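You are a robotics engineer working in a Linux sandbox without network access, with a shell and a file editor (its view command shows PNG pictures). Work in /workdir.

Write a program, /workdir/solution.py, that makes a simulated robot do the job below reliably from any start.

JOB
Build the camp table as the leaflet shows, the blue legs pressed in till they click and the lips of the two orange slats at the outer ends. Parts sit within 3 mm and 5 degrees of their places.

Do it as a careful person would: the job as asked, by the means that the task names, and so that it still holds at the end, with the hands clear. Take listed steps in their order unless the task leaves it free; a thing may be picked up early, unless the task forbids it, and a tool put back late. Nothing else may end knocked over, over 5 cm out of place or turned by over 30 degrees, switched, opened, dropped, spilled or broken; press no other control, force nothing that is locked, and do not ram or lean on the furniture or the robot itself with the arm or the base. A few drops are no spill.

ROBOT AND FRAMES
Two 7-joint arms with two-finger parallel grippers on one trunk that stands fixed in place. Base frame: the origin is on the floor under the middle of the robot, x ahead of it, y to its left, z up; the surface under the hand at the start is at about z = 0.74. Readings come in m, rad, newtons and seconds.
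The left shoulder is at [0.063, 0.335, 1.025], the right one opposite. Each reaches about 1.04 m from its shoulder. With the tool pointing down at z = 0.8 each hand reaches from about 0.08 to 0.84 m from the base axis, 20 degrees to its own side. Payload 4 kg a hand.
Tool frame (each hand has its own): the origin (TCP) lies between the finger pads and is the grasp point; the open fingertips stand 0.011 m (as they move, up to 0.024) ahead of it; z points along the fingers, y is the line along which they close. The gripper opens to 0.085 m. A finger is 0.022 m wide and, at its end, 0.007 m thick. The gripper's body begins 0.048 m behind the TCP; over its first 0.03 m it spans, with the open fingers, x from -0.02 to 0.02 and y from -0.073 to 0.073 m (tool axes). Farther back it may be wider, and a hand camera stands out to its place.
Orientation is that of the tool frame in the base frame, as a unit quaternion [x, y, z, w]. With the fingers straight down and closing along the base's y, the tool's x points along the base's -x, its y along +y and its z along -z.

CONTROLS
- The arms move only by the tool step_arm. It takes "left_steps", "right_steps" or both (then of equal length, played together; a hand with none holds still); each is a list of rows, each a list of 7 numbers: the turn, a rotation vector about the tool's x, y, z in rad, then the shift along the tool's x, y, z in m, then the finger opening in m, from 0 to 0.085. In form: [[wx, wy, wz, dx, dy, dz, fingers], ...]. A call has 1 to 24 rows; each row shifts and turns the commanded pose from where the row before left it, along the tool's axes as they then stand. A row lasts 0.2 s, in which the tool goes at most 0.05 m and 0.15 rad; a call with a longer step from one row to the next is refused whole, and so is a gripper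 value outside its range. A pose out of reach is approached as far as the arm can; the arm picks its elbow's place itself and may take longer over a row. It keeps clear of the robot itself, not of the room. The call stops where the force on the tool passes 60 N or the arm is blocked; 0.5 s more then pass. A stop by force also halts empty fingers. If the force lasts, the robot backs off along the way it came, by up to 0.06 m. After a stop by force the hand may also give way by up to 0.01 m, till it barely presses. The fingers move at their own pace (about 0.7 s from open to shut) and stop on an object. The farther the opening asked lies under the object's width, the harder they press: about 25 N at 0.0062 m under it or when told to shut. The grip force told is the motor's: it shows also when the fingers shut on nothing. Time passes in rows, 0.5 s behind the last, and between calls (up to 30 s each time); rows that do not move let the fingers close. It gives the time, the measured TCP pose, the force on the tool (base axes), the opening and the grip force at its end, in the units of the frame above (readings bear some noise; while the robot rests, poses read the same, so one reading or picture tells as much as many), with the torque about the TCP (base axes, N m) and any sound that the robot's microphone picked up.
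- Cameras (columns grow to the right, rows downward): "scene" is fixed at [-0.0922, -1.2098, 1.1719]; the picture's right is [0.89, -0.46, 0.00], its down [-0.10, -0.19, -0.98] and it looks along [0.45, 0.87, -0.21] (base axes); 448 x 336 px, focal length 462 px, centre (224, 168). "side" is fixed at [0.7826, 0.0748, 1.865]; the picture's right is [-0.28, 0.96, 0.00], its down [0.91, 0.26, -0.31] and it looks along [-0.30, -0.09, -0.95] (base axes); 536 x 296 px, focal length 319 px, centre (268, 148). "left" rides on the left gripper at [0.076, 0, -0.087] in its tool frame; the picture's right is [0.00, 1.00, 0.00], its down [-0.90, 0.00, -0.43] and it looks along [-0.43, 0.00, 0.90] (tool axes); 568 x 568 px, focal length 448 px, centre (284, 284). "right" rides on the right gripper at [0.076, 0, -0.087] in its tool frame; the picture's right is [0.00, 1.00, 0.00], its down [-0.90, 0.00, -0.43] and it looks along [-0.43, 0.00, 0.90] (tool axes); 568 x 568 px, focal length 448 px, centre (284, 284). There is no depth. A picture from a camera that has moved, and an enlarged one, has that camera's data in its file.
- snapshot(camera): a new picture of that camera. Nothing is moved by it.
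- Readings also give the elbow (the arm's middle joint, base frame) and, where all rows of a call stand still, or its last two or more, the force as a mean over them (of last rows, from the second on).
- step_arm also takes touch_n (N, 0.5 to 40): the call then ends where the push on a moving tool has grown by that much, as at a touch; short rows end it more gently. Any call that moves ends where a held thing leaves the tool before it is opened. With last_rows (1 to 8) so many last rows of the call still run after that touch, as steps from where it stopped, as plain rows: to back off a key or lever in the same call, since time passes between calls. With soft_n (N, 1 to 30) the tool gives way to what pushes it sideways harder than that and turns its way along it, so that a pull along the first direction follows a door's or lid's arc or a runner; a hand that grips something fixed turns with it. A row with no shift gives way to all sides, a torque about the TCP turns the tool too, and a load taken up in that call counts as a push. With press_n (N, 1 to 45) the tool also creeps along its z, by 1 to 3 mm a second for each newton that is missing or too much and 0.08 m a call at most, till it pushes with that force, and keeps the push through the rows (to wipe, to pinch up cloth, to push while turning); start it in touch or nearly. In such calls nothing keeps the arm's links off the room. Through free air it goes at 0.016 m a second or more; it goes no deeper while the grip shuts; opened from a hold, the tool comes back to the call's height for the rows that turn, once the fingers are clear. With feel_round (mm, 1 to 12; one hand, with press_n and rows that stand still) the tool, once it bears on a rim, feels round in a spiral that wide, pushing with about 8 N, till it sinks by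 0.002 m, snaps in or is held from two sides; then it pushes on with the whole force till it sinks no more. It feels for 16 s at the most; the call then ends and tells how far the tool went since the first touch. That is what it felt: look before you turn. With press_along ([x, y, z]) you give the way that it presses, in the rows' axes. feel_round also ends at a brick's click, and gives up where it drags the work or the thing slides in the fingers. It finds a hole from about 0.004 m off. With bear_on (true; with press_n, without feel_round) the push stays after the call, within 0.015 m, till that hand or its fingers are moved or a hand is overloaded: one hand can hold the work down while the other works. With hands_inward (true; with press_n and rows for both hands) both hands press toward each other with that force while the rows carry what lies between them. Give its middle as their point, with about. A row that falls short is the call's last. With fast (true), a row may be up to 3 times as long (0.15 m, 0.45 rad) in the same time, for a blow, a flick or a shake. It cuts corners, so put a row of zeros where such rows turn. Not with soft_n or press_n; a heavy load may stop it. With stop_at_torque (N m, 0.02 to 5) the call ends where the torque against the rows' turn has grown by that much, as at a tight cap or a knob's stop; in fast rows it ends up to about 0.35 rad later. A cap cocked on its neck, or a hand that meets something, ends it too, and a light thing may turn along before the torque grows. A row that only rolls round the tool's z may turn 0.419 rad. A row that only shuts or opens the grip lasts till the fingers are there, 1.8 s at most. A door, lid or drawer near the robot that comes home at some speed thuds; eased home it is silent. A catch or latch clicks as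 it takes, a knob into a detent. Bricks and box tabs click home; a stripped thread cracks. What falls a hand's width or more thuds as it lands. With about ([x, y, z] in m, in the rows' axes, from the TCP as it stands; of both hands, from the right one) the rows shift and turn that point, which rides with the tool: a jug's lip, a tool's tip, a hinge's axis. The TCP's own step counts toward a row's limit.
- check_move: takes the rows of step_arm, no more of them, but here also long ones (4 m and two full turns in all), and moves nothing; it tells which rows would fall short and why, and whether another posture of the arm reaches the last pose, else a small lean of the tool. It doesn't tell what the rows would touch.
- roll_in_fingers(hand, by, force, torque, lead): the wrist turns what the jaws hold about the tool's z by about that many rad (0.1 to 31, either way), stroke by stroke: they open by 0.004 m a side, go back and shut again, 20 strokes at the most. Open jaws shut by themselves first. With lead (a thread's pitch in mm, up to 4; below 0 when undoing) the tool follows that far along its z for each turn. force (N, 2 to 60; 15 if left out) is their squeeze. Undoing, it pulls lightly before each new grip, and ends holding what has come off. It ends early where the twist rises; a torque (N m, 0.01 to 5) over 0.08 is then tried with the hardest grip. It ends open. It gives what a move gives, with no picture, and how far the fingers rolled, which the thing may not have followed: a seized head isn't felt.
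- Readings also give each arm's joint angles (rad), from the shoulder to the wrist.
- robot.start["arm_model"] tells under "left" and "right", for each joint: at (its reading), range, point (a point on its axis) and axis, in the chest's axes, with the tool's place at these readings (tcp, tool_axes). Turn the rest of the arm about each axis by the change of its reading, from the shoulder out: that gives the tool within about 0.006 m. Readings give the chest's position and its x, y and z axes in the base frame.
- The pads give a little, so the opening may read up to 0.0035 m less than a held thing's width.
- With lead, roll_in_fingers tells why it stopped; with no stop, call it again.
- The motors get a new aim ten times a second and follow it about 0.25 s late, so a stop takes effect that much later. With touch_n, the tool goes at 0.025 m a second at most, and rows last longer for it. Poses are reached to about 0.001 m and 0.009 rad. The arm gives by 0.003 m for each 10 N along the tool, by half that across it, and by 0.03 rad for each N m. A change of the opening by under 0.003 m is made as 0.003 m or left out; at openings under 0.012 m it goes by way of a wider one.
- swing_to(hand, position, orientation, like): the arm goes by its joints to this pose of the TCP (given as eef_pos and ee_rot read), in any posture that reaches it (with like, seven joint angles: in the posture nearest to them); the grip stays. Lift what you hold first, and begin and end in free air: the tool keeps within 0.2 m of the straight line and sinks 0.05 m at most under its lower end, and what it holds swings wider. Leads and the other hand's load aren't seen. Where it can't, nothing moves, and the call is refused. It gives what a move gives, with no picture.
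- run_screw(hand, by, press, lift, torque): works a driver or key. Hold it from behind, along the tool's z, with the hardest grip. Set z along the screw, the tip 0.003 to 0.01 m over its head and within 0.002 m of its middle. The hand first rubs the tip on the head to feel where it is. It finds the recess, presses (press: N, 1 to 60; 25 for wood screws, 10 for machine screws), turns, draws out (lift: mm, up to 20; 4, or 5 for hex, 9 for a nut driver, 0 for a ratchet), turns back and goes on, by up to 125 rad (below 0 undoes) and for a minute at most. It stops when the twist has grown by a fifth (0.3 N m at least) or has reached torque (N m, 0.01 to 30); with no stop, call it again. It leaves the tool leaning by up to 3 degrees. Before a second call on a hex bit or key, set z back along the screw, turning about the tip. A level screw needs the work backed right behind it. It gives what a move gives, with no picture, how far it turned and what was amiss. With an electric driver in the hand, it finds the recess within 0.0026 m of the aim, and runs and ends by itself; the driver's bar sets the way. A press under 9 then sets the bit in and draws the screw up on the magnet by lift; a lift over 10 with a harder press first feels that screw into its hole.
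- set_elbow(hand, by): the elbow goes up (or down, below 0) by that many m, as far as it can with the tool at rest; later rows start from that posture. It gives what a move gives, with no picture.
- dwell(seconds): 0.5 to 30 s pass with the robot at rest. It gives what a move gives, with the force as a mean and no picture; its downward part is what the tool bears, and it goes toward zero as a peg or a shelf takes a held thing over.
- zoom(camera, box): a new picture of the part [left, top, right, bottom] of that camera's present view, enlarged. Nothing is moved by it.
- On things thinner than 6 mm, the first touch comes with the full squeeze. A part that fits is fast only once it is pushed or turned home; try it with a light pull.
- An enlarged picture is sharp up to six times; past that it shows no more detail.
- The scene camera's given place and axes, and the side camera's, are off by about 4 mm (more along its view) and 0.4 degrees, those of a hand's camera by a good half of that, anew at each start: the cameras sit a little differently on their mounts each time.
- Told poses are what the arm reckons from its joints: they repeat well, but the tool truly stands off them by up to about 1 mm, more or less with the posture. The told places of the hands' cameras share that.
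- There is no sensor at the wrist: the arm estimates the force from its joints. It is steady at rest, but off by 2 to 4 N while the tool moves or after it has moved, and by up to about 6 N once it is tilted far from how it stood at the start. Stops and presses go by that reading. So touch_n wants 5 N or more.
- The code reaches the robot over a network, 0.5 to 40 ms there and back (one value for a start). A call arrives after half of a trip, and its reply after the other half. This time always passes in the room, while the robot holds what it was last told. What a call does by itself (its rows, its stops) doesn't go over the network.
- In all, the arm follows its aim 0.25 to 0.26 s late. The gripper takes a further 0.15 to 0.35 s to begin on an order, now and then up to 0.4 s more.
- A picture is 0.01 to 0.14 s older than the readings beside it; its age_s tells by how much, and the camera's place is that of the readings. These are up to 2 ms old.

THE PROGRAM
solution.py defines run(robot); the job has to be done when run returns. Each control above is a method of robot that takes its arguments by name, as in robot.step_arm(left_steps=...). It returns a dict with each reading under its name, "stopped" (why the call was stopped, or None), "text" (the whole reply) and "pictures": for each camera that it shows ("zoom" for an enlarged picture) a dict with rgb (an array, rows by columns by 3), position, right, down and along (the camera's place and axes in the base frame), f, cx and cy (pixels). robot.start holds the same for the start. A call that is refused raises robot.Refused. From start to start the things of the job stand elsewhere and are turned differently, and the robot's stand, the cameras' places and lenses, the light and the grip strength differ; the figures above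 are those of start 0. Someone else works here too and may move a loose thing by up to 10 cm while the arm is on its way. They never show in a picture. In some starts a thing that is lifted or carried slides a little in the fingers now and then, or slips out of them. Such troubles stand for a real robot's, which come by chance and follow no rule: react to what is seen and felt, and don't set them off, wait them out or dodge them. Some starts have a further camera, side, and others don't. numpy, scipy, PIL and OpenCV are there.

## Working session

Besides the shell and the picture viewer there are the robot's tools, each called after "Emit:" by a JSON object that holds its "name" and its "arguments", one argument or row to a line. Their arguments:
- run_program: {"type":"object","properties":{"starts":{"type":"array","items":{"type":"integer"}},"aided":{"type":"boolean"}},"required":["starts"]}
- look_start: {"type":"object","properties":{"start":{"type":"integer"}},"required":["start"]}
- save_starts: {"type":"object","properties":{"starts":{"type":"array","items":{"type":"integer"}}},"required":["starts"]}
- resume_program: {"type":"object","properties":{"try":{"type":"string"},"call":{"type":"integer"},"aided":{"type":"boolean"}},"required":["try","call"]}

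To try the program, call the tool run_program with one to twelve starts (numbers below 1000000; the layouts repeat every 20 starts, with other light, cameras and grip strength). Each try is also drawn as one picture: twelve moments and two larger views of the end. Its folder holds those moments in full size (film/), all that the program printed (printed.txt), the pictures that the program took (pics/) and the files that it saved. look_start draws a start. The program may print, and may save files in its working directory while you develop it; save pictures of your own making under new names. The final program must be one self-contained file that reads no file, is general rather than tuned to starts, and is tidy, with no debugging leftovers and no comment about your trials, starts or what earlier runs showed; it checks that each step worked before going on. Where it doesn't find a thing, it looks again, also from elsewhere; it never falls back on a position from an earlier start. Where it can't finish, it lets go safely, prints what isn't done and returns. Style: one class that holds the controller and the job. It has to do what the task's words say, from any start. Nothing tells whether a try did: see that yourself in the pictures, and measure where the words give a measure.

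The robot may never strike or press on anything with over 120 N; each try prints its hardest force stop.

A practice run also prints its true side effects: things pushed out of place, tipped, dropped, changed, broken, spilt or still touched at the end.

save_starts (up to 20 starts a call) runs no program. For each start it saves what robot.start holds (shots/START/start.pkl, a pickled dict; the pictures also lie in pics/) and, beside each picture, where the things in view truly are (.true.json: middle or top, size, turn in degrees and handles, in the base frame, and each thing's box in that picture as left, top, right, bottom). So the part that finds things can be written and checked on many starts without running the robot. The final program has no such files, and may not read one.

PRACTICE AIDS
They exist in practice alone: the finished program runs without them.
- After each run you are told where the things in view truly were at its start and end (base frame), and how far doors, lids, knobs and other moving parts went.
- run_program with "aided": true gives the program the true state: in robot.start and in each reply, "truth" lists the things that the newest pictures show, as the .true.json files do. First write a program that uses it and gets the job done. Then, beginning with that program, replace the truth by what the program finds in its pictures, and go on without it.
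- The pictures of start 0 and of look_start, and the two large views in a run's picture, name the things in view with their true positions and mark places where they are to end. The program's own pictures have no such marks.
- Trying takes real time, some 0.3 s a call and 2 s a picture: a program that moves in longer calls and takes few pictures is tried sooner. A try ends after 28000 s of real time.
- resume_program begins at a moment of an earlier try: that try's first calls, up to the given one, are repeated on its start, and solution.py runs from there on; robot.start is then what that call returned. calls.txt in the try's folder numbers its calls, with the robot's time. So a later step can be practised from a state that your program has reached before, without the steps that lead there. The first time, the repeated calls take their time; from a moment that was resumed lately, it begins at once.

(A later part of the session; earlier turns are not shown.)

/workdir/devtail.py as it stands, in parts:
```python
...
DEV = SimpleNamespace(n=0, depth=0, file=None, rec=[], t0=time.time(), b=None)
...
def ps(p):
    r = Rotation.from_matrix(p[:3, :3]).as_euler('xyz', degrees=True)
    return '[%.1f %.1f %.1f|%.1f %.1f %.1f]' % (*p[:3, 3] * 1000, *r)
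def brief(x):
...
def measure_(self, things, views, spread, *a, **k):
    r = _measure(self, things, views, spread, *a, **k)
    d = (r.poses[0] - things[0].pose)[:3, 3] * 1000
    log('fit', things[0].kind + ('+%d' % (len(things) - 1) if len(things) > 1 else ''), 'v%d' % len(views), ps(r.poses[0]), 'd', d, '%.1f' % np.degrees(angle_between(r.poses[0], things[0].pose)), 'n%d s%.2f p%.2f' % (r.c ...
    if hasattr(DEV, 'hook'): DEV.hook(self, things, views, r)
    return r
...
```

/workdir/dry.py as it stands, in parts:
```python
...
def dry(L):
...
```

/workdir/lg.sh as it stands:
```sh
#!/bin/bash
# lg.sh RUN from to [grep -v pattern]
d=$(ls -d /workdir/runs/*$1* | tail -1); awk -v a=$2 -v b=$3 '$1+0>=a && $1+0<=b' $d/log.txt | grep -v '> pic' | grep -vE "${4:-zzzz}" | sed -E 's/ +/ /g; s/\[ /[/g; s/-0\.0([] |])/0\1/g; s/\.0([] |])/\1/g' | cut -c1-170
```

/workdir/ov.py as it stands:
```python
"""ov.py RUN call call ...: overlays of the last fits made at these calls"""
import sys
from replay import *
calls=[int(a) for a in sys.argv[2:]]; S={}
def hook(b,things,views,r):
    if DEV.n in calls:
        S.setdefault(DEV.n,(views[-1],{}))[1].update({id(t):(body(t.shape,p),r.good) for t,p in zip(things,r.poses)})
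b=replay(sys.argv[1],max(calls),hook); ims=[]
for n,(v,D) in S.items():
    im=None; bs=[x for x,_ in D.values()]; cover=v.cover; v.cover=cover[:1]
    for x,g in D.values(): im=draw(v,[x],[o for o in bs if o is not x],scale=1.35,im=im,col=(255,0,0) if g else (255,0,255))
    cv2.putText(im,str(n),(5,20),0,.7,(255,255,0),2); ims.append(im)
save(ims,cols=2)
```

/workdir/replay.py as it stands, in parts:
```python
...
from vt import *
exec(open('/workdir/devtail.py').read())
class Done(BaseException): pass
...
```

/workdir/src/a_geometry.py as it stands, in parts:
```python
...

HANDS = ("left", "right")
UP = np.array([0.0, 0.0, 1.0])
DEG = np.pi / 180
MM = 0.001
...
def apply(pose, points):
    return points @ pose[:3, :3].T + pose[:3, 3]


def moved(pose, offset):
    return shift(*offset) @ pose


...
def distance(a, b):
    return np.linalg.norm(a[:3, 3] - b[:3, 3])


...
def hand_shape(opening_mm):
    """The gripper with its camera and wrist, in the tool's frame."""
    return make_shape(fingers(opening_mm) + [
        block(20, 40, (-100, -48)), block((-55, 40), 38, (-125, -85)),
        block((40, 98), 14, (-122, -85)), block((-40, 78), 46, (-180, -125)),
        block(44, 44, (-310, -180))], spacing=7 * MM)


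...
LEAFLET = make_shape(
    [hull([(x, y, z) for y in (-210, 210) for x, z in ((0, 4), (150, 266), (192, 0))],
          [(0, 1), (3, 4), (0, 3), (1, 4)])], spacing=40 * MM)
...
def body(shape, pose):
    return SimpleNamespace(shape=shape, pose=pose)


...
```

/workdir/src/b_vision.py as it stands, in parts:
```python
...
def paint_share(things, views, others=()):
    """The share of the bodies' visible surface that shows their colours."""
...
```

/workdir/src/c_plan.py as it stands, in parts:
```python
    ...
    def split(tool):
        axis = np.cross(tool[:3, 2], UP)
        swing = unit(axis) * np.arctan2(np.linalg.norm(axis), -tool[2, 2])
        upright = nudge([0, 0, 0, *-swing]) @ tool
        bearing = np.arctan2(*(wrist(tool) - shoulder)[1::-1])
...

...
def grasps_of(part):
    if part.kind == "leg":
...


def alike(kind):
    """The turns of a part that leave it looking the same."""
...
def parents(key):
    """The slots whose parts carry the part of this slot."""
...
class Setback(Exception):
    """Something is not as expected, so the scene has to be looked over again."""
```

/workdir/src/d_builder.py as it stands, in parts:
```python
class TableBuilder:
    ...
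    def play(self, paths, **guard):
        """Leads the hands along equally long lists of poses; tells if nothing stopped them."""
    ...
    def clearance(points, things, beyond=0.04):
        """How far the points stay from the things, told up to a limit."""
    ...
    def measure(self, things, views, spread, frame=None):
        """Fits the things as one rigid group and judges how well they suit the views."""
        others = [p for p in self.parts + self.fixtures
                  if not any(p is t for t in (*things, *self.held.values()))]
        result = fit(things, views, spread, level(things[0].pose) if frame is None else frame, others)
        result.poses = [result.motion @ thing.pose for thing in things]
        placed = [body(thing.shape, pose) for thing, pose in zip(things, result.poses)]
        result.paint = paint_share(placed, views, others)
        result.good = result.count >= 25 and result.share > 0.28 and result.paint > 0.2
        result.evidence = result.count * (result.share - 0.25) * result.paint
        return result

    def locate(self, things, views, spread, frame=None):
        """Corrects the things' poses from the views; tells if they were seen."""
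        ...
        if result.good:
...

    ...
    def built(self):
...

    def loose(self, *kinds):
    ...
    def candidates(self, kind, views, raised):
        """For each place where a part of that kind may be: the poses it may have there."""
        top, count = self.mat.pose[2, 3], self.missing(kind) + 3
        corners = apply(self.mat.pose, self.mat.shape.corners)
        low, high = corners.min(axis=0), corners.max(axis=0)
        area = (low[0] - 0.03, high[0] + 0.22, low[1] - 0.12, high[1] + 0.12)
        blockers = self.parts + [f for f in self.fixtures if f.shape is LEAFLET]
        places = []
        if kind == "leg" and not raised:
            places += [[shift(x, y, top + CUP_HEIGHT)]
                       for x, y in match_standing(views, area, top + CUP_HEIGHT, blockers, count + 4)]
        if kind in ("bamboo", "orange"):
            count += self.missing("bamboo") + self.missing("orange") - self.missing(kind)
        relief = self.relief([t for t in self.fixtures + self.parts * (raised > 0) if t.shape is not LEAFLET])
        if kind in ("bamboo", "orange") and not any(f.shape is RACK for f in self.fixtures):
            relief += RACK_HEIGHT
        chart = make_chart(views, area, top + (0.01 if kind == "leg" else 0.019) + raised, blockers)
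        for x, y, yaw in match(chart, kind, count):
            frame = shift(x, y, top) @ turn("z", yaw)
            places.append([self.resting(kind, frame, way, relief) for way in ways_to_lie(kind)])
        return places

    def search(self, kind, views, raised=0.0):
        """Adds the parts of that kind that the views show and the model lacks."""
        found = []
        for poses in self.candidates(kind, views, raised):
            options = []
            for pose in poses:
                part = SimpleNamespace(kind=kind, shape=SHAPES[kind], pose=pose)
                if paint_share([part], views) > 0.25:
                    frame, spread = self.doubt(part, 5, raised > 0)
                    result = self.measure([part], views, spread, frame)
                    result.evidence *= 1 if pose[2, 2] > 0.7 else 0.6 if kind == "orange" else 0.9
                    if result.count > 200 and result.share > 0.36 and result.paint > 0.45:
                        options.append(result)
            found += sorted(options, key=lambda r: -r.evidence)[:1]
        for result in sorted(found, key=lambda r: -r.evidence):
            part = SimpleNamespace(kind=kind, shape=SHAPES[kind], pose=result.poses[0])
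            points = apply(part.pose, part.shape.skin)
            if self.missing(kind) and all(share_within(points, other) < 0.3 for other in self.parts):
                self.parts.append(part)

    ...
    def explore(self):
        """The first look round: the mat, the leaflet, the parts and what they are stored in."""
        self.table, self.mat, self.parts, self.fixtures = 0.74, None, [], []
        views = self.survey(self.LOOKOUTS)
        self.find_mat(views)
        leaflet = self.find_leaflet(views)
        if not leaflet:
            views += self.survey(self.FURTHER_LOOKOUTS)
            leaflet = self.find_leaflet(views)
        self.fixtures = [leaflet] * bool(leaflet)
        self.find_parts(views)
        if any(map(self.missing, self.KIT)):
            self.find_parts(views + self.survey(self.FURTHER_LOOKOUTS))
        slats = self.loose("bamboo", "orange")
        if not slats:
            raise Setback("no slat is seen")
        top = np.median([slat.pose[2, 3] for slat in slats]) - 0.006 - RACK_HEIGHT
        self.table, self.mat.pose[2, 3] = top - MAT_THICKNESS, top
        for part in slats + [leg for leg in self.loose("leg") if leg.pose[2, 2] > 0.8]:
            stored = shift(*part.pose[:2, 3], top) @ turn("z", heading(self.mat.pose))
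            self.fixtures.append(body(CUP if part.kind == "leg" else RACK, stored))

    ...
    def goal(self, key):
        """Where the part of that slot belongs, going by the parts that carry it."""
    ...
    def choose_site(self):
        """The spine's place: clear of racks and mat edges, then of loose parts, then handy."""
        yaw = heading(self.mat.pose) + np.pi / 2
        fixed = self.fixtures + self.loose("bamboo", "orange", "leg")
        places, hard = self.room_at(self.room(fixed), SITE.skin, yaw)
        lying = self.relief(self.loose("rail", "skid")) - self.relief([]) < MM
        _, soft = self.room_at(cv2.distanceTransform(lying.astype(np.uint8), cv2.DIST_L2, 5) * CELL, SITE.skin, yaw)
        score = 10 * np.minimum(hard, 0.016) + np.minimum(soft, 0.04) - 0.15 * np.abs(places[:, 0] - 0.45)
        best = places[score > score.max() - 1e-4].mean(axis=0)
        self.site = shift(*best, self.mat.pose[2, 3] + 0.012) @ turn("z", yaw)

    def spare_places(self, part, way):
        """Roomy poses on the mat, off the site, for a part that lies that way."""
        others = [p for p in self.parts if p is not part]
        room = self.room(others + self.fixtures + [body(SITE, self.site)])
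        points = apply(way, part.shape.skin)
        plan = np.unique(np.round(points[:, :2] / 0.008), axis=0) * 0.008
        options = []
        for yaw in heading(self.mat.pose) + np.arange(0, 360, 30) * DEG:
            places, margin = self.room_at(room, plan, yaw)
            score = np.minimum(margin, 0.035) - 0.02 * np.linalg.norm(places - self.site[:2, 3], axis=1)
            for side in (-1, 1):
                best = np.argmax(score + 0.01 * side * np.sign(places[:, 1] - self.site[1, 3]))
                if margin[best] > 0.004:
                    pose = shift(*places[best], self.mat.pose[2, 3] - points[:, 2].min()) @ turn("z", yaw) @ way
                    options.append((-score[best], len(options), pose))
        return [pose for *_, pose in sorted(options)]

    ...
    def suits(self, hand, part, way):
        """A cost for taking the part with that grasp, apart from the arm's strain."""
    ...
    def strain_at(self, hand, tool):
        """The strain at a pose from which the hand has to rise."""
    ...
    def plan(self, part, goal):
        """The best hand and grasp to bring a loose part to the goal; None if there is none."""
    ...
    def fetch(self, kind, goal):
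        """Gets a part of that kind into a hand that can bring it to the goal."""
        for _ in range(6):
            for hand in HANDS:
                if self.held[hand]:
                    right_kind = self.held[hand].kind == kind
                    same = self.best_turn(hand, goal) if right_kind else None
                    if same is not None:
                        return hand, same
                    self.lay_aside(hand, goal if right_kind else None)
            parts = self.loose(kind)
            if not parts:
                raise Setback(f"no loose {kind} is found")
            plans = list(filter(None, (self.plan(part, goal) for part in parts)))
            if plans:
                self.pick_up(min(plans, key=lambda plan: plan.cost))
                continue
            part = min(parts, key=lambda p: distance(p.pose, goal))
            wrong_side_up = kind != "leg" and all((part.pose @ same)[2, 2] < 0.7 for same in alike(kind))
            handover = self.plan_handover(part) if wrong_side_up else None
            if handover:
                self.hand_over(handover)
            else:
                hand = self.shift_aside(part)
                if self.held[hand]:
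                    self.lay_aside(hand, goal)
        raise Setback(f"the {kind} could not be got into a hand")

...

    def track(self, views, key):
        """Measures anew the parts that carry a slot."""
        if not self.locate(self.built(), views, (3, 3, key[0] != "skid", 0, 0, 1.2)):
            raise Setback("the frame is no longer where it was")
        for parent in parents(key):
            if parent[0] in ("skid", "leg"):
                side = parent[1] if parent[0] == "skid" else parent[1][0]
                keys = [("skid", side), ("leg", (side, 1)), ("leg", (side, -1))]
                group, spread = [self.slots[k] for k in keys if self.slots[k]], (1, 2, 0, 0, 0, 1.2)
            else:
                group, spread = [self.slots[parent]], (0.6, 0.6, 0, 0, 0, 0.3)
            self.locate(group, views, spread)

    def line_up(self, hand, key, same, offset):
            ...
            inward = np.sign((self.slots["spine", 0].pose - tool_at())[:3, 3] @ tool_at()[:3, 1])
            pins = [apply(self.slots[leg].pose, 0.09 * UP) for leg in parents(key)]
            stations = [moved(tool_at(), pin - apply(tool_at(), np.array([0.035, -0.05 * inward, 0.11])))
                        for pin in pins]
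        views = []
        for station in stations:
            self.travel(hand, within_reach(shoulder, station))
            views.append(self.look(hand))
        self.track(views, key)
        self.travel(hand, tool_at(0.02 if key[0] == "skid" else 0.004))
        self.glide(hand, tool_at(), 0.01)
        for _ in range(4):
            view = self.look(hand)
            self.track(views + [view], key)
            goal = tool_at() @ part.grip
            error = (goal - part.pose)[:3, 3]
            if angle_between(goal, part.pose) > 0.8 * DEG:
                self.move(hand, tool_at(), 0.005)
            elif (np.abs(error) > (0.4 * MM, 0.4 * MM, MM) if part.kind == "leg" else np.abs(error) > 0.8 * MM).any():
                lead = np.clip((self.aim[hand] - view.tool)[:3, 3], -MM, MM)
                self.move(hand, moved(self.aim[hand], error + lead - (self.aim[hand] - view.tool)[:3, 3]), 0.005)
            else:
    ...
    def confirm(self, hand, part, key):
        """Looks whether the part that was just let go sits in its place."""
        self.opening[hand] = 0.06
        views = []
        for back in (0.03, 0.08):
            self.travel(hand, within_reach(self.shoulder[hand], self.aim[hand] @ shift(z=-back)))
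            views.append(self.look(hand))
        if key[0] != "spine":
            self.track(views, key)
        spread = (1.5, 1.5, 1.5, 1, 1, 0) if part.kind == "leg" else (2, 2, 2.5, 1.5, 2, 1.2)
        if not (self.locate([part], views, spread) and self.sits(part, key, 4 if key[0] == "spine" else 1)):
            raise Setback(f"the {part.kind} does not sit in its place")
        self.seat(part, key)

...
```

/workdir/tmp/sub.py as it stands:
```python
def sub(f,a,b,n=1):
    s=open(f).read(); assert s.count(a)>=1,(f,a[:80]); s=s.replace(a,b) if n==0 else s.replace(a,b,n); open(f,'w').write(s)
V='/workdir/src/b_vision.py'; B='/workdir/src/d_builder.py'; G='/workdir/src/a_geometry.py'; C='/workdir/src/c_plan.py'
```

Emit:
{"name": "run_program", "arguments": {
  "starts": [60,65]
}}

```text
start 60: the program ran to its end; ended at 421 s after 292 calls; force stops 0; side effects: none; picture: runs/014_start60/film.png
truly, at the start (base frame, m): table spine middle [0.408, 0.043, 0.767], turned -36.0 degrees; black table skid middle [0.699, 0.263, 0.76], turned -78.0 degrees; pegged table rail middle [0.561, -0.023, 0.77], turned -94.0 degrees; black table skid middle [0.641, -0.294, 0.764], turned 48.0 degrees; pegged table rail middle [0.618, -0.018, 0.77], turned -88.0 degrees; bamboo slat middle [0.418, 0.395, 0.769], turned -90.0 degrees; bamboo slat middle [0.418, 0.327, 0.769], turned -90.0 degrees; bamboo slat middle [0.418, 0.259, 0.769], turned -90.0 degrees; bamboo slat middle [0.418, -0.191, 0.769], turned -90.0 degrees; bamboo slat middle [0.418, -0.259, 0.769], turned -90.0 degrees; orange edge slat middle [0.418, 0.191, 0.773], turned -90.0 degrees; orange edge slat middle [0.418, -0.327, 0.773], turned -90.0 degrees; blue table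 leg middle [0.333, -0.4, 0.813], turned -90.0 degrees; blue table leg middle [0.388, -0.4, 0.813], turned -90.0 degrees; blue table leg middle [0.443, -0.4, 0.813], turned -90.0 degrees; blue table leg middle [0.498, -0.4, 0.813], turned -90.0 degrees
truly, at the end (base frame, m): table spine middle [0.421, 0.002, 0.767], turned -89.0 degrees; black table skid middle [0.422, -0.104, 0.767], turned -89.0 degrees; pegged table rail middle [0.491, 0.002, 0.854], turned -89.0 degrees; black table skid middle [0.42, 0.107, 0.767], turned 91.0 degrees; pegged table rail middle [0.351, 0.0, 0.854], turned -89.0 degrees; bamboo slat middle [0.418, 0.395, 0.769], turned -90.0 degrees; bamboo slat middle [0.418, 0.327, 0.769], turned -90.0 degrees; bamboo slat middle [0.418, 0.259, 0.769], turned -90.0 degrees; bamboo slat middle [0.418, -0.191, 0.769], turned -90.0 degrees; bamboo slat middle [0.418, -0.259, 0.769], turned -90.0 degrees; orange edge slat middle [0.418, 0.191, 0.773], turned -90.0 degrees; orange edge slat middle [0.418, -0.327, 0.773], turned -90.0 degrees; blue table leg middle [0.352, -0.104, 0.808], turned -60.0 degrees; blue table leg middle [0.492, -0.103, 0.808], turned -60.0 degrees; blue table leg middle [0.35, 0.106, 0.808], turned -29.0 degrees; blue table leg middle [0.49, 0.107, 0.808], turned -30.0 degrees
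setback: the rail does not sit in its place
not done: [('rail', 1), ('bamboo', 0), ('bamboo', 1), ('bamboo', 2), ('bamboo', -1), ('bamboo', -2), ('orange', 3), ('orange', -3)]

start 65: the program ran to its end; ended at 153 s after 95 calls; force stops 0; side effects: none; picture: runs/014_start65/film.png
truly, at the start (base frame, m): table spine middle [0.443, 0.098, 0.767], turned -122.0 degrees; black table skid middle [0.686, 0.357, 0.765], turned 112.0 degrees; pegged table rail middle [0.603, 0.09, 0.77], turned -90.0 degrees; black table skid middle [0.72, -0.241, 0.752], turned 15.0 degrees; pegged table rail middle [0.653, 0.09, 0.77], turned -90.0 degrees; bamboo slat middle [0.468, 0.495, 0.769], turned -90.0 degrees; bamboo slat middle [0.468, 0.427, 0.769], turned -90.0 degrees; bamboo slat middle [0.468, 0.359, 0.769], turned -90.0 degrees; bamboo slat middle [0.468, -0.091, 0.769], turned -90.0 degrees; bamboo slat middle [0.468, -0.159, 0.769], turned -90.0 degrees; orange edge slat middle [0.468, 0.291, 0.773], turned -90.0 degrees; orange edge slat middle [0.468, -0.227, 0.773], turned -90.0 degrees; blue table leg middle [0.383, -0.3, 0.813], turned -90.0 degrees; blue table leg middle [0.438, -0.3, 0.813], turned -90.0 degrees; blue table leg middle [0.493, -0.3, 0.813], turned -90.0 degrees; blue table leg middle [0.548, -0.3, 0.813], turned -90.0 degrees
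truly, at the end (base frame, m): table spine middle [0.45, 0.104, 0.767], turned -90.0 degrees; black table skid middle [0.449, 0.209, 0.767], turned 90.0 degrees; pegged table rail middle [0.603, 0.09, 0.77], turned -90.0 degrees; black table skid middle [0.45, -0.002, 0.767], turned 91.0 degrees; pegged table rail middle [0.653, 0.09, 0.77], turned -90.0 degrees; bamboo slat middle [0.468, 0.495, 0.769], turned -90.0 degrees; bamboo slat middle [0.468, 0.427, 0.769], turned -90.0 degrees; bamboo slat middle [0.468, 0.359, 0.769], turned -90.0 degrees; bamboo slat middle [0.468, -0.091, 0.769], turned -90.0 degrees; bamboo slat middle [0.468, -0.159, 0.769], turned -90.0 degrees; orange edge slat middle [0.468, 0.291, 0.773], turned -90.0 degrees; orange edge slat middle [0.468, -0.227, 0.773], turned -90.0 degrees; blue table leg middle [0.383, -0.3, 0.813], turned -90.0 degrees; blue table leg middle [0.438, -0.3, 0.813], turned -90.0 degrees; blue table leg middle [0.493, -0.3, 0.813], turned -90.0 degrees; blue table leg middle [0.548, -0.3, 0.813], turned -90.0 degrees
setback: the leg is no longer where it was
not done: [('leg', (1, 1)), ('leg', (1, -1)), ('leg', (-1, 1)), ('leg', (-1, -1)), ('rail', -1), ('rail', 1), ('bamboo', 0), ('bamboo', 1), ('bamboo', 2), ('bamboo', -1), ('bamboo', -2), ('orange', 3), ('orange', -3)]
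```

```bash
cd /workdir; ./lg.sh 014_start60 0 400 | sed -n '/fill (rail,-1)/,$p' | head -130; ./lg.sh 014_start65 90 99 | tail -8
```

```text
 217 fill (rail,-1) t=197 clock=320
 217 square_up 
 218 > l 11 [418.7 145.9 814.3|179.7 0 1.1] F [-0.6 -1.1 -0.9] w 0 q7 -1.01 
 219 > l 1 [418.7 145.9 814.4|179.7 0 1.1] F [-0.5 -0.9 -1. ] w 0 q7 -1.01 
 220 > l 3 [419 144.9 784.2|179.7 0 1.1] F [0.7 -0.9 0. ] w 0 q7 -1.05 
 221 > r 7 [422.9 -142 813.1|180 -0.2 1.1] F [0.4 1.3 0.5] w 0 q7 -0.38 
 222 > r 1 [422.8 -142 813.1|-179.9 -0.2 1.1] F [0.4 1. 0.6] w 0 q7 -0.38 
 223 > r 3 [423.3 -141.4 782.9|-179.9 -0.3 1.1] F [0.6 -0.2 0.1] w 0 q7 -0.37 
 224 > l 8 [419.2 130.5 784.7|-180 0.1 1.3] F [-1.2 6.1 1.1] w 0 q7 -1.07 
 224 > r 8 [422.9 -126.3 783.4|179.8 -0.2 1] F [-0.1 -6.9 2. ] w 0 q7 -0.41 
 225 > l 3 [418.8 141.4 784.5|179.5 0 1.1] F [-0.2 -1.6 -0.5] w 0 q7 -1.05 
 225 > r 3 [423.6 -137.5 782.9|-179.9 -0.3 1.1] F [-0.1 0.8 0.2] w 0 q7 -0.38 
 226 > l 3 [419.3 142 914.2|179.5 -0.1 1.1] F [-0.8 -1.7 -1.5] w 0 q7 -0.87 
 227 > r 3 [423 -137.7 912.6|-179.9 -0.5 1] F [0.3 -0.6 0. ] w 0 q7 -0.42 
 228 > r 11 [359.4 -521.1 1018.8|179.9 0.1 -17.2] F [0.4 1.2 -1.2] w 0 q7 0.36 
 229 > l 3 [400.8 62.2 957.9|180 0 1.3] F [-1. 0. 0.1] w 84.8 q7 -1.02 
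 231 > l 3 [402.9 -57.6 958.1|180 0 1.3] F [-0.1 -1. -1.3] w 85.3 q7 -1.20 
 232 fit spine+6 v2 [420.9 1.7 768|0 0 90.7] d [-0.3 -0.6 1.5] 0.4 n3245 s0.62 p0.91 
 232 fit skid+2 v2 [422.1 -103.3 768|0 0 0.7] d [0. 0. 0.] 0 n1172 s0.60 p0.90 
 232 fit spine+6 v2 [420.9 1.7 768|0 0 90.7] d [0. -0. 0.] 0 n3245 s0.63 p0.91 
 232 fit skid+2 v2 [419.8 106.6 768|0 0 0.7] d [0.1 -0. -0. ] 0.1 n1108 s0.61 p0.83 
 232 take left rail[617.2 -17.5 763.8|-0.1 0 -87.7] way[0 0 18.6|180 0 0]38 
 233 > l 12 [618.2 -16.3 893.8|179.6 -0.1 -88.1] F [-1.2 -0.8 0.1] w 38 q7 0.67 
 234 fit rail v1 [617.4 -17.2 764.7|0 0 -87.8] d [0.2 0.2 0.9] 0.1 n465 s0.76 p1.00 
 235 > l 2 [618.3 -16.6 824.5|179.8 -0.1 -87.7] F [-0.1 0.1 -1.6] w 38 q7 0.61 
 236 fit rail v1 [617.6 -17.3 764.7|0 0.2 -87.8] d [0.2 -0.1 -0. ] 0.2 n429 s0.71 p0.99 
 236 fit rail v2 [617.6 -17.3 764.7|0.1 0.1 -87.8] d [-0.1 0. 0. ] 0.1 n894 s0.72 p0.99 
 236 fit rail v2 [617.6 -17.3 764.7|0.2 0.1 -87.8] d [0. -0. 0.] 0.1 n894 s0.72 p0.99 
 236 fit rail v2 [617.2 -17.6 764.5|87.5 0.1 -87.8] d [-0.4 -0.3 -0.1] 2.6 n1023 s0.42 p0.72 
 236 fit rail v2 [617.7 -17.4 764.8|-179.3 0 -87.8] d [0.1 -0.1 0.1] 0.6 n199 s0.91 p0.99 
 236 fit rail v2 [617.2 -17.3 763.8|-92.6 0.3 -87.8] d [-0.4 0. -0.9] 2.6 n721 s0.42 p0.89 
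 237 > l 1 [618 -17 816.2|179.8 -0.1 -87.7] F [1.3 -1.9 -1.2] w 38 q7 0.61 
 238 > l 4 [618.7 -16.3 783.9|179.8 -0.1 -87.7] F [0.2 -1.2 0.4] w 38 q7 0.59 
 239 > l 1 [619 -16.5 785.2|179.8 -0.1 -87.7] F [-0.1 -1. -0.2] w 18 q7 0.59 
 239 take = True
 240 > l 3 [618 -16.3 814.4|179.8 -0.1 -87.7] F [0.2 -0.9 -1.1] w 18 q7 0.61 
 240 insert left (rail,-1) [0 0 0|0 0 180] 
 240 line_up left (rail,-1) [0 0 0|0 0 180] [0. 0. 23.] 
 241 > l 9 [402.6 -66.7 961.9|179.9 -0.2 -89.4] F [-1.4 0.2 -2.2] w 18 q7 0.21 
 242 fit rail v1 [402.1 -66.9 941.1|0 0.1 -89.2] d [0. -0.3 -1.8] 0.5 n267 s0.64 p0.98 
 243 > l 6 [399.8 142.5 961.5|179.8 -0.5 -89.4] F [-1.3 0.8 -2.3] w 18 q7 0.46 
 244 fit rail v1 [399.2 142 940.9|0 0.1 -89.3] d [0. -0. 0.] 0 n265 s0.65 p0.98 
 244 fit spine+6 v2 [420.5 2.5 767.8|0 0 90.6] d [-0.4 0.8 -0.2] 0 n1511 s0.64 p0.89 
 244 fit skid+2 v2 [421.6 -102.6 767.8|0 0 0.7] d [-0. -0.1 -0. ] 0 n677 s0.65 p0.88 
 244 fit skid+2 v2 [419.5 107.5 767.8|0 0 0.7] d [0.1 0.1 0. ] 0 n691 s0.66 p0.89 
 245 > l 13 [351.1 3.1 897.8|179.5 -0.6 -89.3] F [-1.2 -1.3 -1.9] w 18 q7 0.11 
 246 > l 1 [351.5 3.1 894.2|179.6 -0.6 -89.3] F [-0.9 -1.1 -1.5] w 18 q7 0.11 
 247 fit rail v1 [350.7 2.3 870.5|-0.2 -0.1 -89.4] d [-0. 0.1 -3.4] 0 n280 s0.66 p0.97 
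 247 fit spine+6 v3 [420.5 2.5 767.7|0 0 90.7] d [0.1 0. -0.1] 0 n2275 s0.61 p0.87 
 247 fit skid+2 v3 [421.6 -102.5 767.7|0 0 0.6] d [-0.1 0. -0. ] 0 n851 s0.65 p0.89 
 247 fit skid+2 v3 [419.5 107.5 767.7|0 0 0.8] d [-0.1 -0. 0. ] 0 n807 s0.63 p0.83 
 248 > l 1 [351.9 2.2 896.2|179.6 -0.6 -89.3] F [-2. -1. -1.4] w 18 q7 0.11 
 249 fit rail v1 [351.2 1.5 872.4|-0.2 -0.1 -89.4] d [-0. 0. -0.1] 0.1 n281 s0.66 p0.97 
 249 fit spine+6 v3 [420.6 2.5 767.6|0 0 90.7] d [0.1 -0. -0. ] 0 n2280 s0.63 p0.88 
 249 fit skid+2 v3 [421.6 -102.5 767.6|0 0 0.7] d [-0.1 0. -0. ] 0 n854 s0.66 p0.91 
 249 fit skid+2 v3 [419.6 107.5 767.6|0 0 0.8] d [-0. 0. 0.] 0 n808 s0.64 p0.85 
 249 feed left [-0. -0. -1000.] 0.013 0.01 
 250 > l 5 [351.2 2.1 883.2|179.6 -0.6 -89.3] F [-0.6 0.1 -1. ] w 18 q7 0.10 
 251 > l 3 [351.4 1.5 873.5|179.6 -0.6 -89.3] F [-0.7 -0.1 -0.4] w 18 q7 0.08 
 251 feed = True
 252 fit rail v1 [350.7 1.1 849.5|-0.2 0 -89.4] d [-0. -0. 0.] 0 n280 s0.66 p0.97 
 252 bear_down left 10 False 
 253 > l 1 [351.5 1.5 872.6|179.8 -0.2 -89.4] F [-2.2 -1.1 7.1] w 18 q7 0.08 
 254 > l 1 [351.6 1.2 872.6|179.8 -0.2 -89.4] F [-3.1 0.8 11.6] w 18 q7 0.08 
 254 bear_down = False
 255 > l 1 [350.9 2.4 874.6|179.6 -0.6 -89.4] F [-0.9 -1.1 -1. ] w 18 q7 0.09 
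 255 let_go left 
 256 > l 1 [350.9 2.2 874.8|179.6 -0.6 -89.4] F [-1. -1.2 -0.4] w 28 q7 0.09 
 257 > l 2 [350.7 2 914.7|179.6 -0.6 -89.4] F [0.8 -0.6 -0.3] w 28 q7 0.13 
 257 confirm left rail[350.6 1.6 848.6|0 0 -89.4] (rail,-1) 
 258 > l 1 [351.5 2.4 944.9|179.6 -0.6 -89.4] F [-0.3 -1.7 -2.1] w 60 q7 0.17 
 260 > l 2 [351.2 3.9 1024.9|179.6 -0.6 -89.4] F [0. -0.2 -1.4] w 60 q7 0.25 
 261 fit spine+6 v2 [420.6 2.4 767.2|0 0 90.7] d [-0.1 -0. -0.4] 0 n2572 s0.59 p0.92 
 261 fit skid+2 v2 [421.8 -102.5 767.2|0 0 0.5] d [0.2 0.1 0. ] 0.2 n668 s0.62 p0.97 
 261 fit skid+2 v2 [419.6 107.4 767.2|0 0 1.1] d [0.2 -0. 0. ] 0.3 n908 s0.54 p0.84 
 261 fit rail v2 [350.4 1.3 848.7|1.6 0.1 -89.4] d [-0.2 -0.3 0. ] 1.6 n978 s0.73 p1.00 
 261 fill (rail,1) t=231 clock=377
 262 > l 15 [360.6 521.2 1020.1|179.9 0.2 17.1] F [-0.7 -0.6 -0.6] w 60 q7 0.10 
 262 take right rail[560.2 -22.6 764|-0.1 0 86.4] way[0 0 18.6|180 0 0]38 
 263 > r 14 [560.4 -24.1 893.2|179.8 0 86.4] F [0.8 -1. 0.9] w 38 q7 0.90 
 264 fit rail v1 [561.4 -22.4 764.2|-0.1 0.1 86.2] d [1.2 0.1 0.2] 0.3 n463 s0.62 p1.00 
 265 > r 2 [560.9 -22.8 821.7|179.9 0.1 86.4] F [-0.2 0.8 -1.3] w 38 q7 0.90 
 266 fit rail v1 [561.4 -22.8 764.4|-0.1 0.3 86.2] d [0. -0.4 0.2] 0.1 n388 s0.55 p0.99 
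 266 fit rail v2 [561.4 -22.6 764.4|-0.2 0.1 86.2] d [0. 0.2 -0. ] 0.1 n850 s0.58 p0.99 
 266 fit rail v2 [561.5 -22.6 764.4|-0.3 0.1 86.2] d [0. 0. 0.] 0.1 n848 s0.57 p0.99 
 266 fit rail v2 [559.6 -23.6 749.3|93.9 1 86.3] d [-1.9 -1. -15.1] 4.1 n748 s0.30 p0.93 
 266 fit rail v2 [561 -21.9 765.9|-177.1 -0.4 86.2] d [-0.4 0.7 1.5] 3.1 n231 s0.76 p1.00 
 266 fit rail v2 [562 -21.7 765.9|-93.4 -0.3 86.2] d [0.5 0.9 1.5] 3.2 n706 s0.32 p0.88 
 267 > r 1 [560.9 -24 814.1|179.9 0.1 86.4] F [-0.3 0.9 -1.8] w 38 q7 0.90 
 268 > r 4 [561.4 -23.6 782.1|179.9 0.1 86.4] F [1. -0.8 1. ] w 38 q7 0.90 
 269 > r 1 [561.3 -23.6 782.3|179.9 0.1 86.3] F [1.3 -0.5 0.9] w 18 q7 0.90 
 269 take = True
 270 > r 3 [561.7 -23.9 812.2|179.9 0.1 86.3] F [0.1 0.8 -1.5] w 18 q7 0.90 
 270 insert right (rail,1) [0 0 0|0 0 0] 
 270 line_up right (rail,1) [0 0 0|0 0 0] [0. 0. 23.] 
 271 > r 8 [441.6 -138.6 958.1|179.8 -0.1 90.6] F [0.9 0.2 -1.1] w 18 q7 1.06 
 272 fit rail v1 [442.2 -137.5 940.7|-0.1 0 90.6] d [0. 1.1 1.1] 0.1 n262 s0.47 p1.00 
 273 > r 6 [440.3 72.2 958.2|179.8 0.1 90.6] F [0. -0.6 -1.4] w 18 q7 0.70 
 274 fit rail v1 [440.9 73.2 940.9|0 -0.1 90.7] d [0. 0. 0.] 0.2 n262 s0.46 p1.00 
 274 fit spine+7 v2 [421.3 1.9 768.3|0 0 90.7] d [0.8 -0.5 1.1] 0 n1876 s0.51 p0.83 
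 274 fit skid+2 v2 [422.6 -103.1 768.3|0 0 0.6] d [0.1 -0.2 -0. ] 0.1 n552 s0.51 p0.91 
 274 fit skid+2 v2 [420.3 107 768.3|0 0 0.7] d [-0.1 0. -0. ] 0.4 n556 s0.46 p0.90 
 275 > r 11 [491.5 0.6 892.7|179.8 0 90.6] F [0.2 0.9 -1.2] w 18 q7 0.84 
 276 > r 1 [491.8 0.7 889.4|179.8 0.1 90.6] F [-0.5 0.4 0.1] w 18 q7 0.84 
 277 fit rail v1 [492.4 1.5 872.2|0.1 0.2 90.7] d [0.1 -0. 0.1] 0.2 n262 s0.46 p1.00 
 277 fit spine+7 v3 [421.3 2 768.3|0 0 90.7] d [0. 0. -0.1] 0 n2696 s0.51 p0.83 
 277 fit skid+2 v3 [422.7 -103.2 768.3|0 0 0.7] d [0. -0.1 -0. ] 0 n718 s0.51 p0.90 
 277 fit skid+2 v3 [420.4 106.9 768.3|0 0 0.7] d [0.1 -0.1 -0. ] 0 n721 s0.45 p0.86 
 278 > r 1 [490.3 1.3 889|179.8 0.1 90.6] F [0.1 -0.1 -0.1] w 18 q7 0.83 
 279 fit rail v1 [491.1 2.2 872|0.1 0.3 90.7] d [0. -0. 0.2] 0.2 n260 s0.47 p1.00 
 279 fit spine+7 v3 [421.3 2 768.2|0 0 90.7] d [-0. 0. -0.1] 0 n2680 s0.51 p0.84 
 279 fit skid+2 v3 [422.7 -103.2 768.2|0 0 0.7] d [0. -0.1 -0. ] 0 n704 s0.50 p0.90 
 279 fit skid+2 v3 [420.4 106.9 768.2|0 0 0.7] d [0. -0. -0.] 0 n724 s0.44 p0.89 
 279 feed right [-0. -0. -1000.] 0.013 0.01 
 280 > r 5 [490.6 1.5 876.1|179.8 0.1 90.6] F [-0.2 -0.7 0.2] w 18 q7 0.83 
 281 > r 3 [490.4 1.4 866.6|179.8 0.1 90.6] F [-0.1 0. 0.2] w 18 q7 0.83 
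 281 feed = True
 282 fit rail v1 [491.2 2.4 849.3|0.1 0.1 90.7] d [-0. 0. -0.1] 0.2 n260 s0.48 p1.00 
 282 bear_down right 10 False 
 283 > r 1 [490.6 1.8 866.5|179.8 0.1 90.6] F [-1.9 -0.9 6.7] w 18 q7 0.83 
 284 > r 1 [490.9 2.3 866.4|179.6 0.1 90.6] F [-2.9 -1.5 9.6] w 18 q7 0.83 
 284 bear_down = False
 285 > r 1 [490.9 1.6 866.5|179.8 0 90.6] F [-0.8 0.1 0.3] w 18 q7 0.83 
 285 let_go right 
 286 > r 1 [490.7 1.4 865.1|179.8 0.1 90.6] F [-0.8 0.1 -0.5] w 28 q7 0.83 
 287 > r 2 [490.2 1.4 906.2|179.8 0 90.6] F [-0.4 0.3 -1.6] w 28 q7 0.85 
 287 confirm right rail[491.5 2.7 849.2|0 0 90.6] (rail,1) 
 288 > r 1 [490.3 1.8 935.6|179.8 0 90.6] F [0.3 1. -0.9] w 60 q7 0.85 
 290 > r 3 [490.1 1.6 1016.5|179.7 0 90.6] F [-0.3 1.4 -0.8] w 60 q7 0.86 
 291 fit spine+7 v2 [421.6 2 768.6|0 0 90.7] d [0.3 0. 0.4] 0 n2654 s0.52 p0.91 
 92 fit skid v2 [450.8 -2.4 766.9|-0.2 -0.1 0.5] d [0.3 1.3 -0.2] 0.2 n960 s0.51 p0.99 
 92 fill (leg,(1,1)) t=92 clock=146
 92 take right leg[547.7 -300.7 764.7|-0.1 0.1 0] way[0 0 59|180 -12 -30]34 
 93 > r 8 [523.4 -286.6 960.5|180 -11.9 -30.2] F [1. -0.4 -0.1] w 33.8 q7 -0.84 
 94 fit leg v1 [547.8 -300.7 764.3|0 0.1 0] d [0.1 0. -0.4] 0 n119 s0.64 p0.00 BAD
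 94 SETBACK the leg is no longer where it was
 95 > r 8 [360 -521 1018.9|-179.8 -0.3 -17.2] F [0.7 -0.7 0.2] w 33.8 q7 0.29 
 95 END t=95
```

```bash
cd /workdir; ./lg.sh 014_start60 291 400 | head -8; python ov.py 014_start60 291 277 && echo ok
```

```text
 291 fit spine+7 v2 [421.6 2 768.6|0 0 90.7] d [0.3 0. 0.4] 0 n2654 s0.52 p0.91 
 291 fit skid+2 v2 [422.6 -102.2 768.6|0 0 2.2] d [-0.3 1. -0. ] 1.5 n816 s0.43 p0.88 
 291 fit skid+2 v2 [420.5 107.3 768.6|0 0 1.1] d [-0.1 0.4 -0. ] 0.4 n511 s0.48 p0.98 
 291 fit rail v2 [491.5 2.3 848.3|-0.3 0.2 90.6] d [-0. -0.4 -0.9] 0.4 n941 s0.57 p1.00 
 291 SETBACK the rail does not sit in its place
 292 > r 15 [360.4 -521 1019.4|180 0 -17.2] F [-0.1 1.6 -0.5] w 60 q7 0.35 
 292 END t=256
setback: the rail does not sit in its place
ok
```

View /workdir/tmp/a.png

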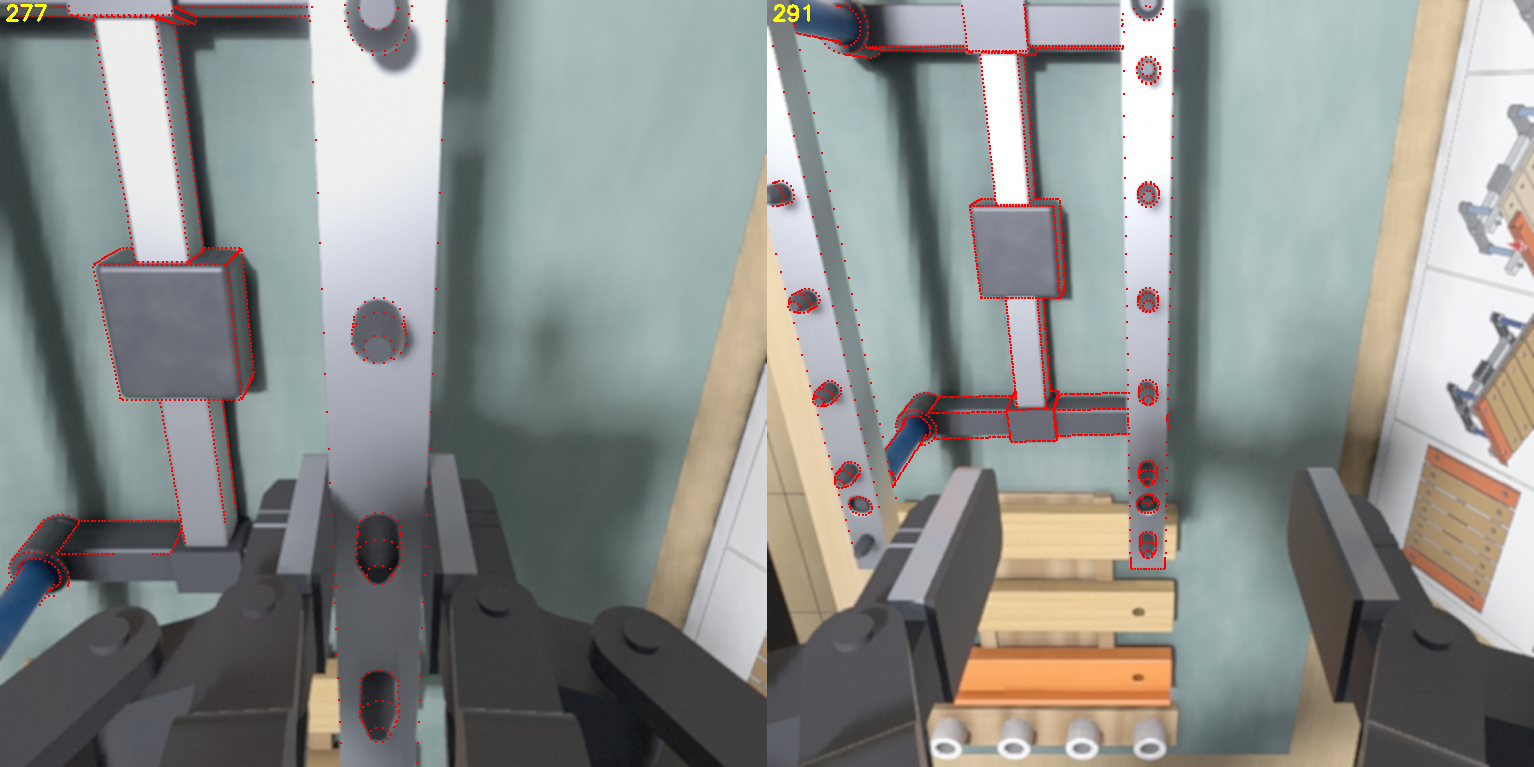

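```bash
cd /workdir; grep -E 'fill \(orange|take .*orange|insert .*orange|shift' tmp/dry5.txt | cut -c1-150; cat > tmp/d6.py <<'E'
import sys; sys.argv=['x','99']
exec(open('/workdir/dry.py').read().split('for L in sys.argv')[0])
def why(b,part,goal=None):
    rows=[]
    for hand,way in itertools.product(HANDS,grasps_of(part)):
        s1=b.strain_at(hand,part.pose@way.tool)
        if s1==np.inf: continue
        su=b.suits(hand,part,way)
        pts=apply(part.pose@way.tool,hand_shape(round(way.opening/MM)).skin)
        blk=[getattr(t,'kind','leaflet' if t.shape is LEAFLET else 'mat' if t is b.mat else 'fix') for t in b.parts+b.fixtures+[b.mat] if t is not part and b.clearance(pts,[t])<.0004]
        s2=[] if goal is None else [round(b.strain_at(hand,goal@s@way.tool),1) for s in alike(part.kind)]
        rows.append((hand,brief(way),round(s1,1),round(su,1),blk,'low %.1f'%((pts[:,2].min()-.74)*1000),s2))
    return rows
E
cat > tmp/d7.py <<'E'
exec(open('/workdir/tmp/d6.py').read())
dry(5); b=DEV.b; p=b.loose('orange')[0]; g=moved(b.goal(('orange',-3)),.007*UP); print(brief(p),ps(g))
for r in why(b,p,g):
    if ' 0.0 0.0 1' in r[1] or '[0.0' in r[1]: print(r)
print(len(b.spare_places(p,np.eye(4))))
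E
python tmp/d7.py
```

```text
 263  fill (orange,3) t=43 clock=305
 263   take right orange[468.0 -227.0 768.5|0.0 0.0 180.0] way[-3.1 0.0 23.3|180.0 12.0 180.0]58 
 269   insert right (orange,3) [0.0 0.0 0.0|0.0 0.0 0.0] 
 285  fill (orange,-3) t=47 clock=333
 285   shift_aside orange[468.0 291.0 768.5|0.0 0.0 180.0] 
5 setback: the orange can't be taken where it lies
not done: [('orange', -3)]
   calls 273 clock 329 t 53 bad []
orange[468.0 291.0 768.5|0.0 0.0 180.0] [450.0 -25.5 870.0|0.0 0.0 -180.0]
('left', 'way[0.0 0.0 22.5|180.0 0.0 180.0]58', np.float64(0.0), inf, ['orange'], 'low 32.1', [np.float64(0.1)])
('left', 'way[0.0 0.0 22.5|180.0 0.0 180.0]46', np.float64(0.0), inf, ['orange'], 'low 29.7', [np.float64(0.1)])
12
```

```bash
cd /workdir; python - <<'E'
exec(open('/workdir/tmp/sub.py').read())
sub(B,'''            plans = list(filter(None, (self.plan(part, goal) for part in parts)))
''','''            if kind in SLATS:
                parts = [min(parts, key=lambda p: distance(p.pose, self.site))]
            plans = list(filter(None, (self.plan(part, goal) for part in parts)))
''')
s=open(B).read()
s=s.replace('kind in ("bamboo", "orange")','kind in SLATS').replace('self.loose("bamboo", "orange")','self.loose(*SLATS)').replace('self.loose("bamboo", "orange", "leg")','self.loose(*SLATS, "leg")')
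open(B,'w').write(s)
sub(G,'''HANDS = ("left", "right")
''','''HANDS = ("left", "right")
SLATS = ("bamboo", "orange")
''')
sub(B,'''        placed = [body(thing.shape, pose) for thing, pose in zip(things, result.poses)]
        result.paint = paint_share(placed, views, others)
        result.good = result.count >= 25 and result.share > 0.28 and result.paint > 0.2
        result.evidence = result.count * (result.share - 0.25) * result.paint
''','''        result.good = result.count >= 25 and result.share > 0.3
        result.evidence = result.count * (result.share - 0.25)
''')
sub(B,'''                    result.evidence *= 1 if pose[2, 2] > 0.7 else 0.6 if kind == "orange" else 0.9
                    if result.count > 200 and result.share > 0.36 and result.paint > 0.45:
''','''                    paint = paint_share([body(part.shape, result.poses[0])], views, self.parts)
                    result.evidence *= paint * (1 if pose[2, 2] > 0.7 else 0.6 if kind == "orange" else 0.9)
                    if result.count > 200 and result.share > 0.36 and paint > 0.45:
''')
sub('/workdir/devtail.py',"'n%d s%.2f p%.2f' % (r.count, r.share, r.paint)","'n%d s%.2f' % (r.count, r.share)")
sub(B,'''        if key[0] != "spine":
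            self.track(views, key)
''','''        if key[0] != "spine":
            self.track(views, parents(key) * (key[0] != "rail"))
''')
sub(B,'''    def track(self, views, key):
        """Measures anew the parts that carry a slot."""
        if not self.locate(self.built(), views, (3, 3, key[0] != "skid", 0, 0, 1.2)):
            raise Setback("the frame is no longer where it was")
        for parent in parents(key):
''','''    def track(self, views, carriers):
        """Measures anew all that is built, and then the parts of those slots, which have some play."""
        if not self.locate(self.built(), views, (3, 3, len(self.built()) > 2, 0, 0, 1.2)):
            raise Setback("the frame is no longer where it was")
        for parent in carriers:
''')
sub(B,'''self.track(views, key)
        self.travel''','''self.track(views, parents(key))
        self.travel''')
sub(B,'''self.track(views + [view], key)''','''self.track(views + [view], parents(key))''')
sub(B,'''        for side in (-1, 1):
            self.track(views, ("leg", (side, 1)))
''','''        self.track(views, [("skid", -1), ("skid", 1)])
''')
E
cat > tmp/d7.py <<'E'
exec(open('/workdir/tmp/d6.py').read())
for L,k in ((10,'skid'),(2,'skid'),(8,'rail')):
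    dry(L); b=DEV.b; print('leaflet',ps(b.fixtures[0].pose),'site',ps(b.site))
    for p in b.loose(k):
        print(brief(p)); R=why(b,p); 
        from collections import Counter
        print(len(R),Counter((r[0],r[3]<np.inf,*r[4]) for r in R))
        for r in sorted(R,key=lambda r:r[3])[:4]: print('  ',r)
E
python tmp/d7.py 2>&1 | cut -c1-220 | grep -v 'not done'
```

```text
10 setback: the skid can't be taken where it lies
   calls 34 clock 41 t 6 bad []
leaflet [832.8 -9.7 740.0|-0.0 0.0 12.5] site [534.0 -15.0 767.0|0.0 0.0 88.5]
skid[793.0 -378.0 752.0|0.0 0.0 -87.0]
0 Counter()
2 setback: the skid can't be taken where it lies
   calls 34 clock 43 t 8 bad []
leaflet [723.2 -127.1 740.0|-0.0 0.0 1.1] site [450.0 22.5 767.0|0.0 0.0 90.4]
skid[694.0 -320.0 751.6|90.0 0.0 -89.0]
112 Counter({('right', False): 64, ('right', False, 'mat'): 36, ('right', False, 'leaflet', 'mat'): 12})
   ('right', 'way[-42.0 15.9 -0.0|90.0 0.0 0.0]42', np.float64(0.3), inf, ['mat'], 'low 5.6', [])
   ('right', 'way[-42.0 15.9 -0.0|90.0 0.0 0.0]30', np.float64(0.3), inf, [], 'low 4.2', [])
   ('right', 'way[-42.0 15.9 -0.0|-90.0 0.0 180.0]42', np.float64(0.3), inf, ['mat'], 'low 5.6', [])
   ('right', 'way[-42.0 15.9 -0.0|-90.0 0.0 180.0]30', np.float64(0.3), inf, [], 'low 4.2', [])
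8 setback: the rail can't be taken where it lies
   calls 116 clock 152 t 37 bad [106]
leaflet [616.7 -138.3 740.0|-0.0 0.0 7.3] site [369.0 -48.0 767.0|0.0 0.0 90.5]
rail[504.0 -57.0 764.0|0.0 0.0 -90.0]
464 Counter({('right', False, 'rail'): 178, ('left', False, 'rail'): 170, ('right', False, 'leg', 'rail'): 70, ('left', False, 'leg', 'rail'): 46})
   ('left', 'way[-84.0 0.0 18.6|180.0 0.0 0.0]38', np.float64(0.2), inf, ['rail'], 'low 20.1', [])
   ('left', 'way[-84.0 0.0 18.6|180.0 0.0 0.0]26', np.float64(0.2), inf, ['rail'], 'low 18.9', [])
   ('left', 'way[-84.0 0.0 18.6|180.0 0.0 180.0]38', np.float64(0.4), inf, ['rail'], 'low 20.1', [])
   ('left', 'way[-84.0 0.0 18.6|180.0 0.0 180.0]26', np.float64(0.4), inf, ['rail'], 'low 18.9', [])
rail[539.0 -45.0 764.0|0.0 0.0 89.0]
444 Counter({('right', False, 'rail'): 240, ('left', False, 'rail'): 204})
   ('left', 'way[-84.0 0.0 18.6|180.0 0.0 0.0]38', np.float64(0.5), inf, ['rail'], 'low 20.1', [])
   ('left', 'way[-84.0 0.0 18.6|180.0 0.0 0.0]26', np.float64(0.5), inf, ['rail'], 'low 18.9', [])
   ('left', 'way[-84.0 0.0 18.6|180.0 0.0 180.0]38', np.float64(0.2), inf, ['rail'], 'low 20.1', [])
   ('left', 'way[-84.0 0.0 18.6|180.0 0.0 180.0]26', np.float64(0.2), inf, ['rail'], 'low 18.9', [])
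```

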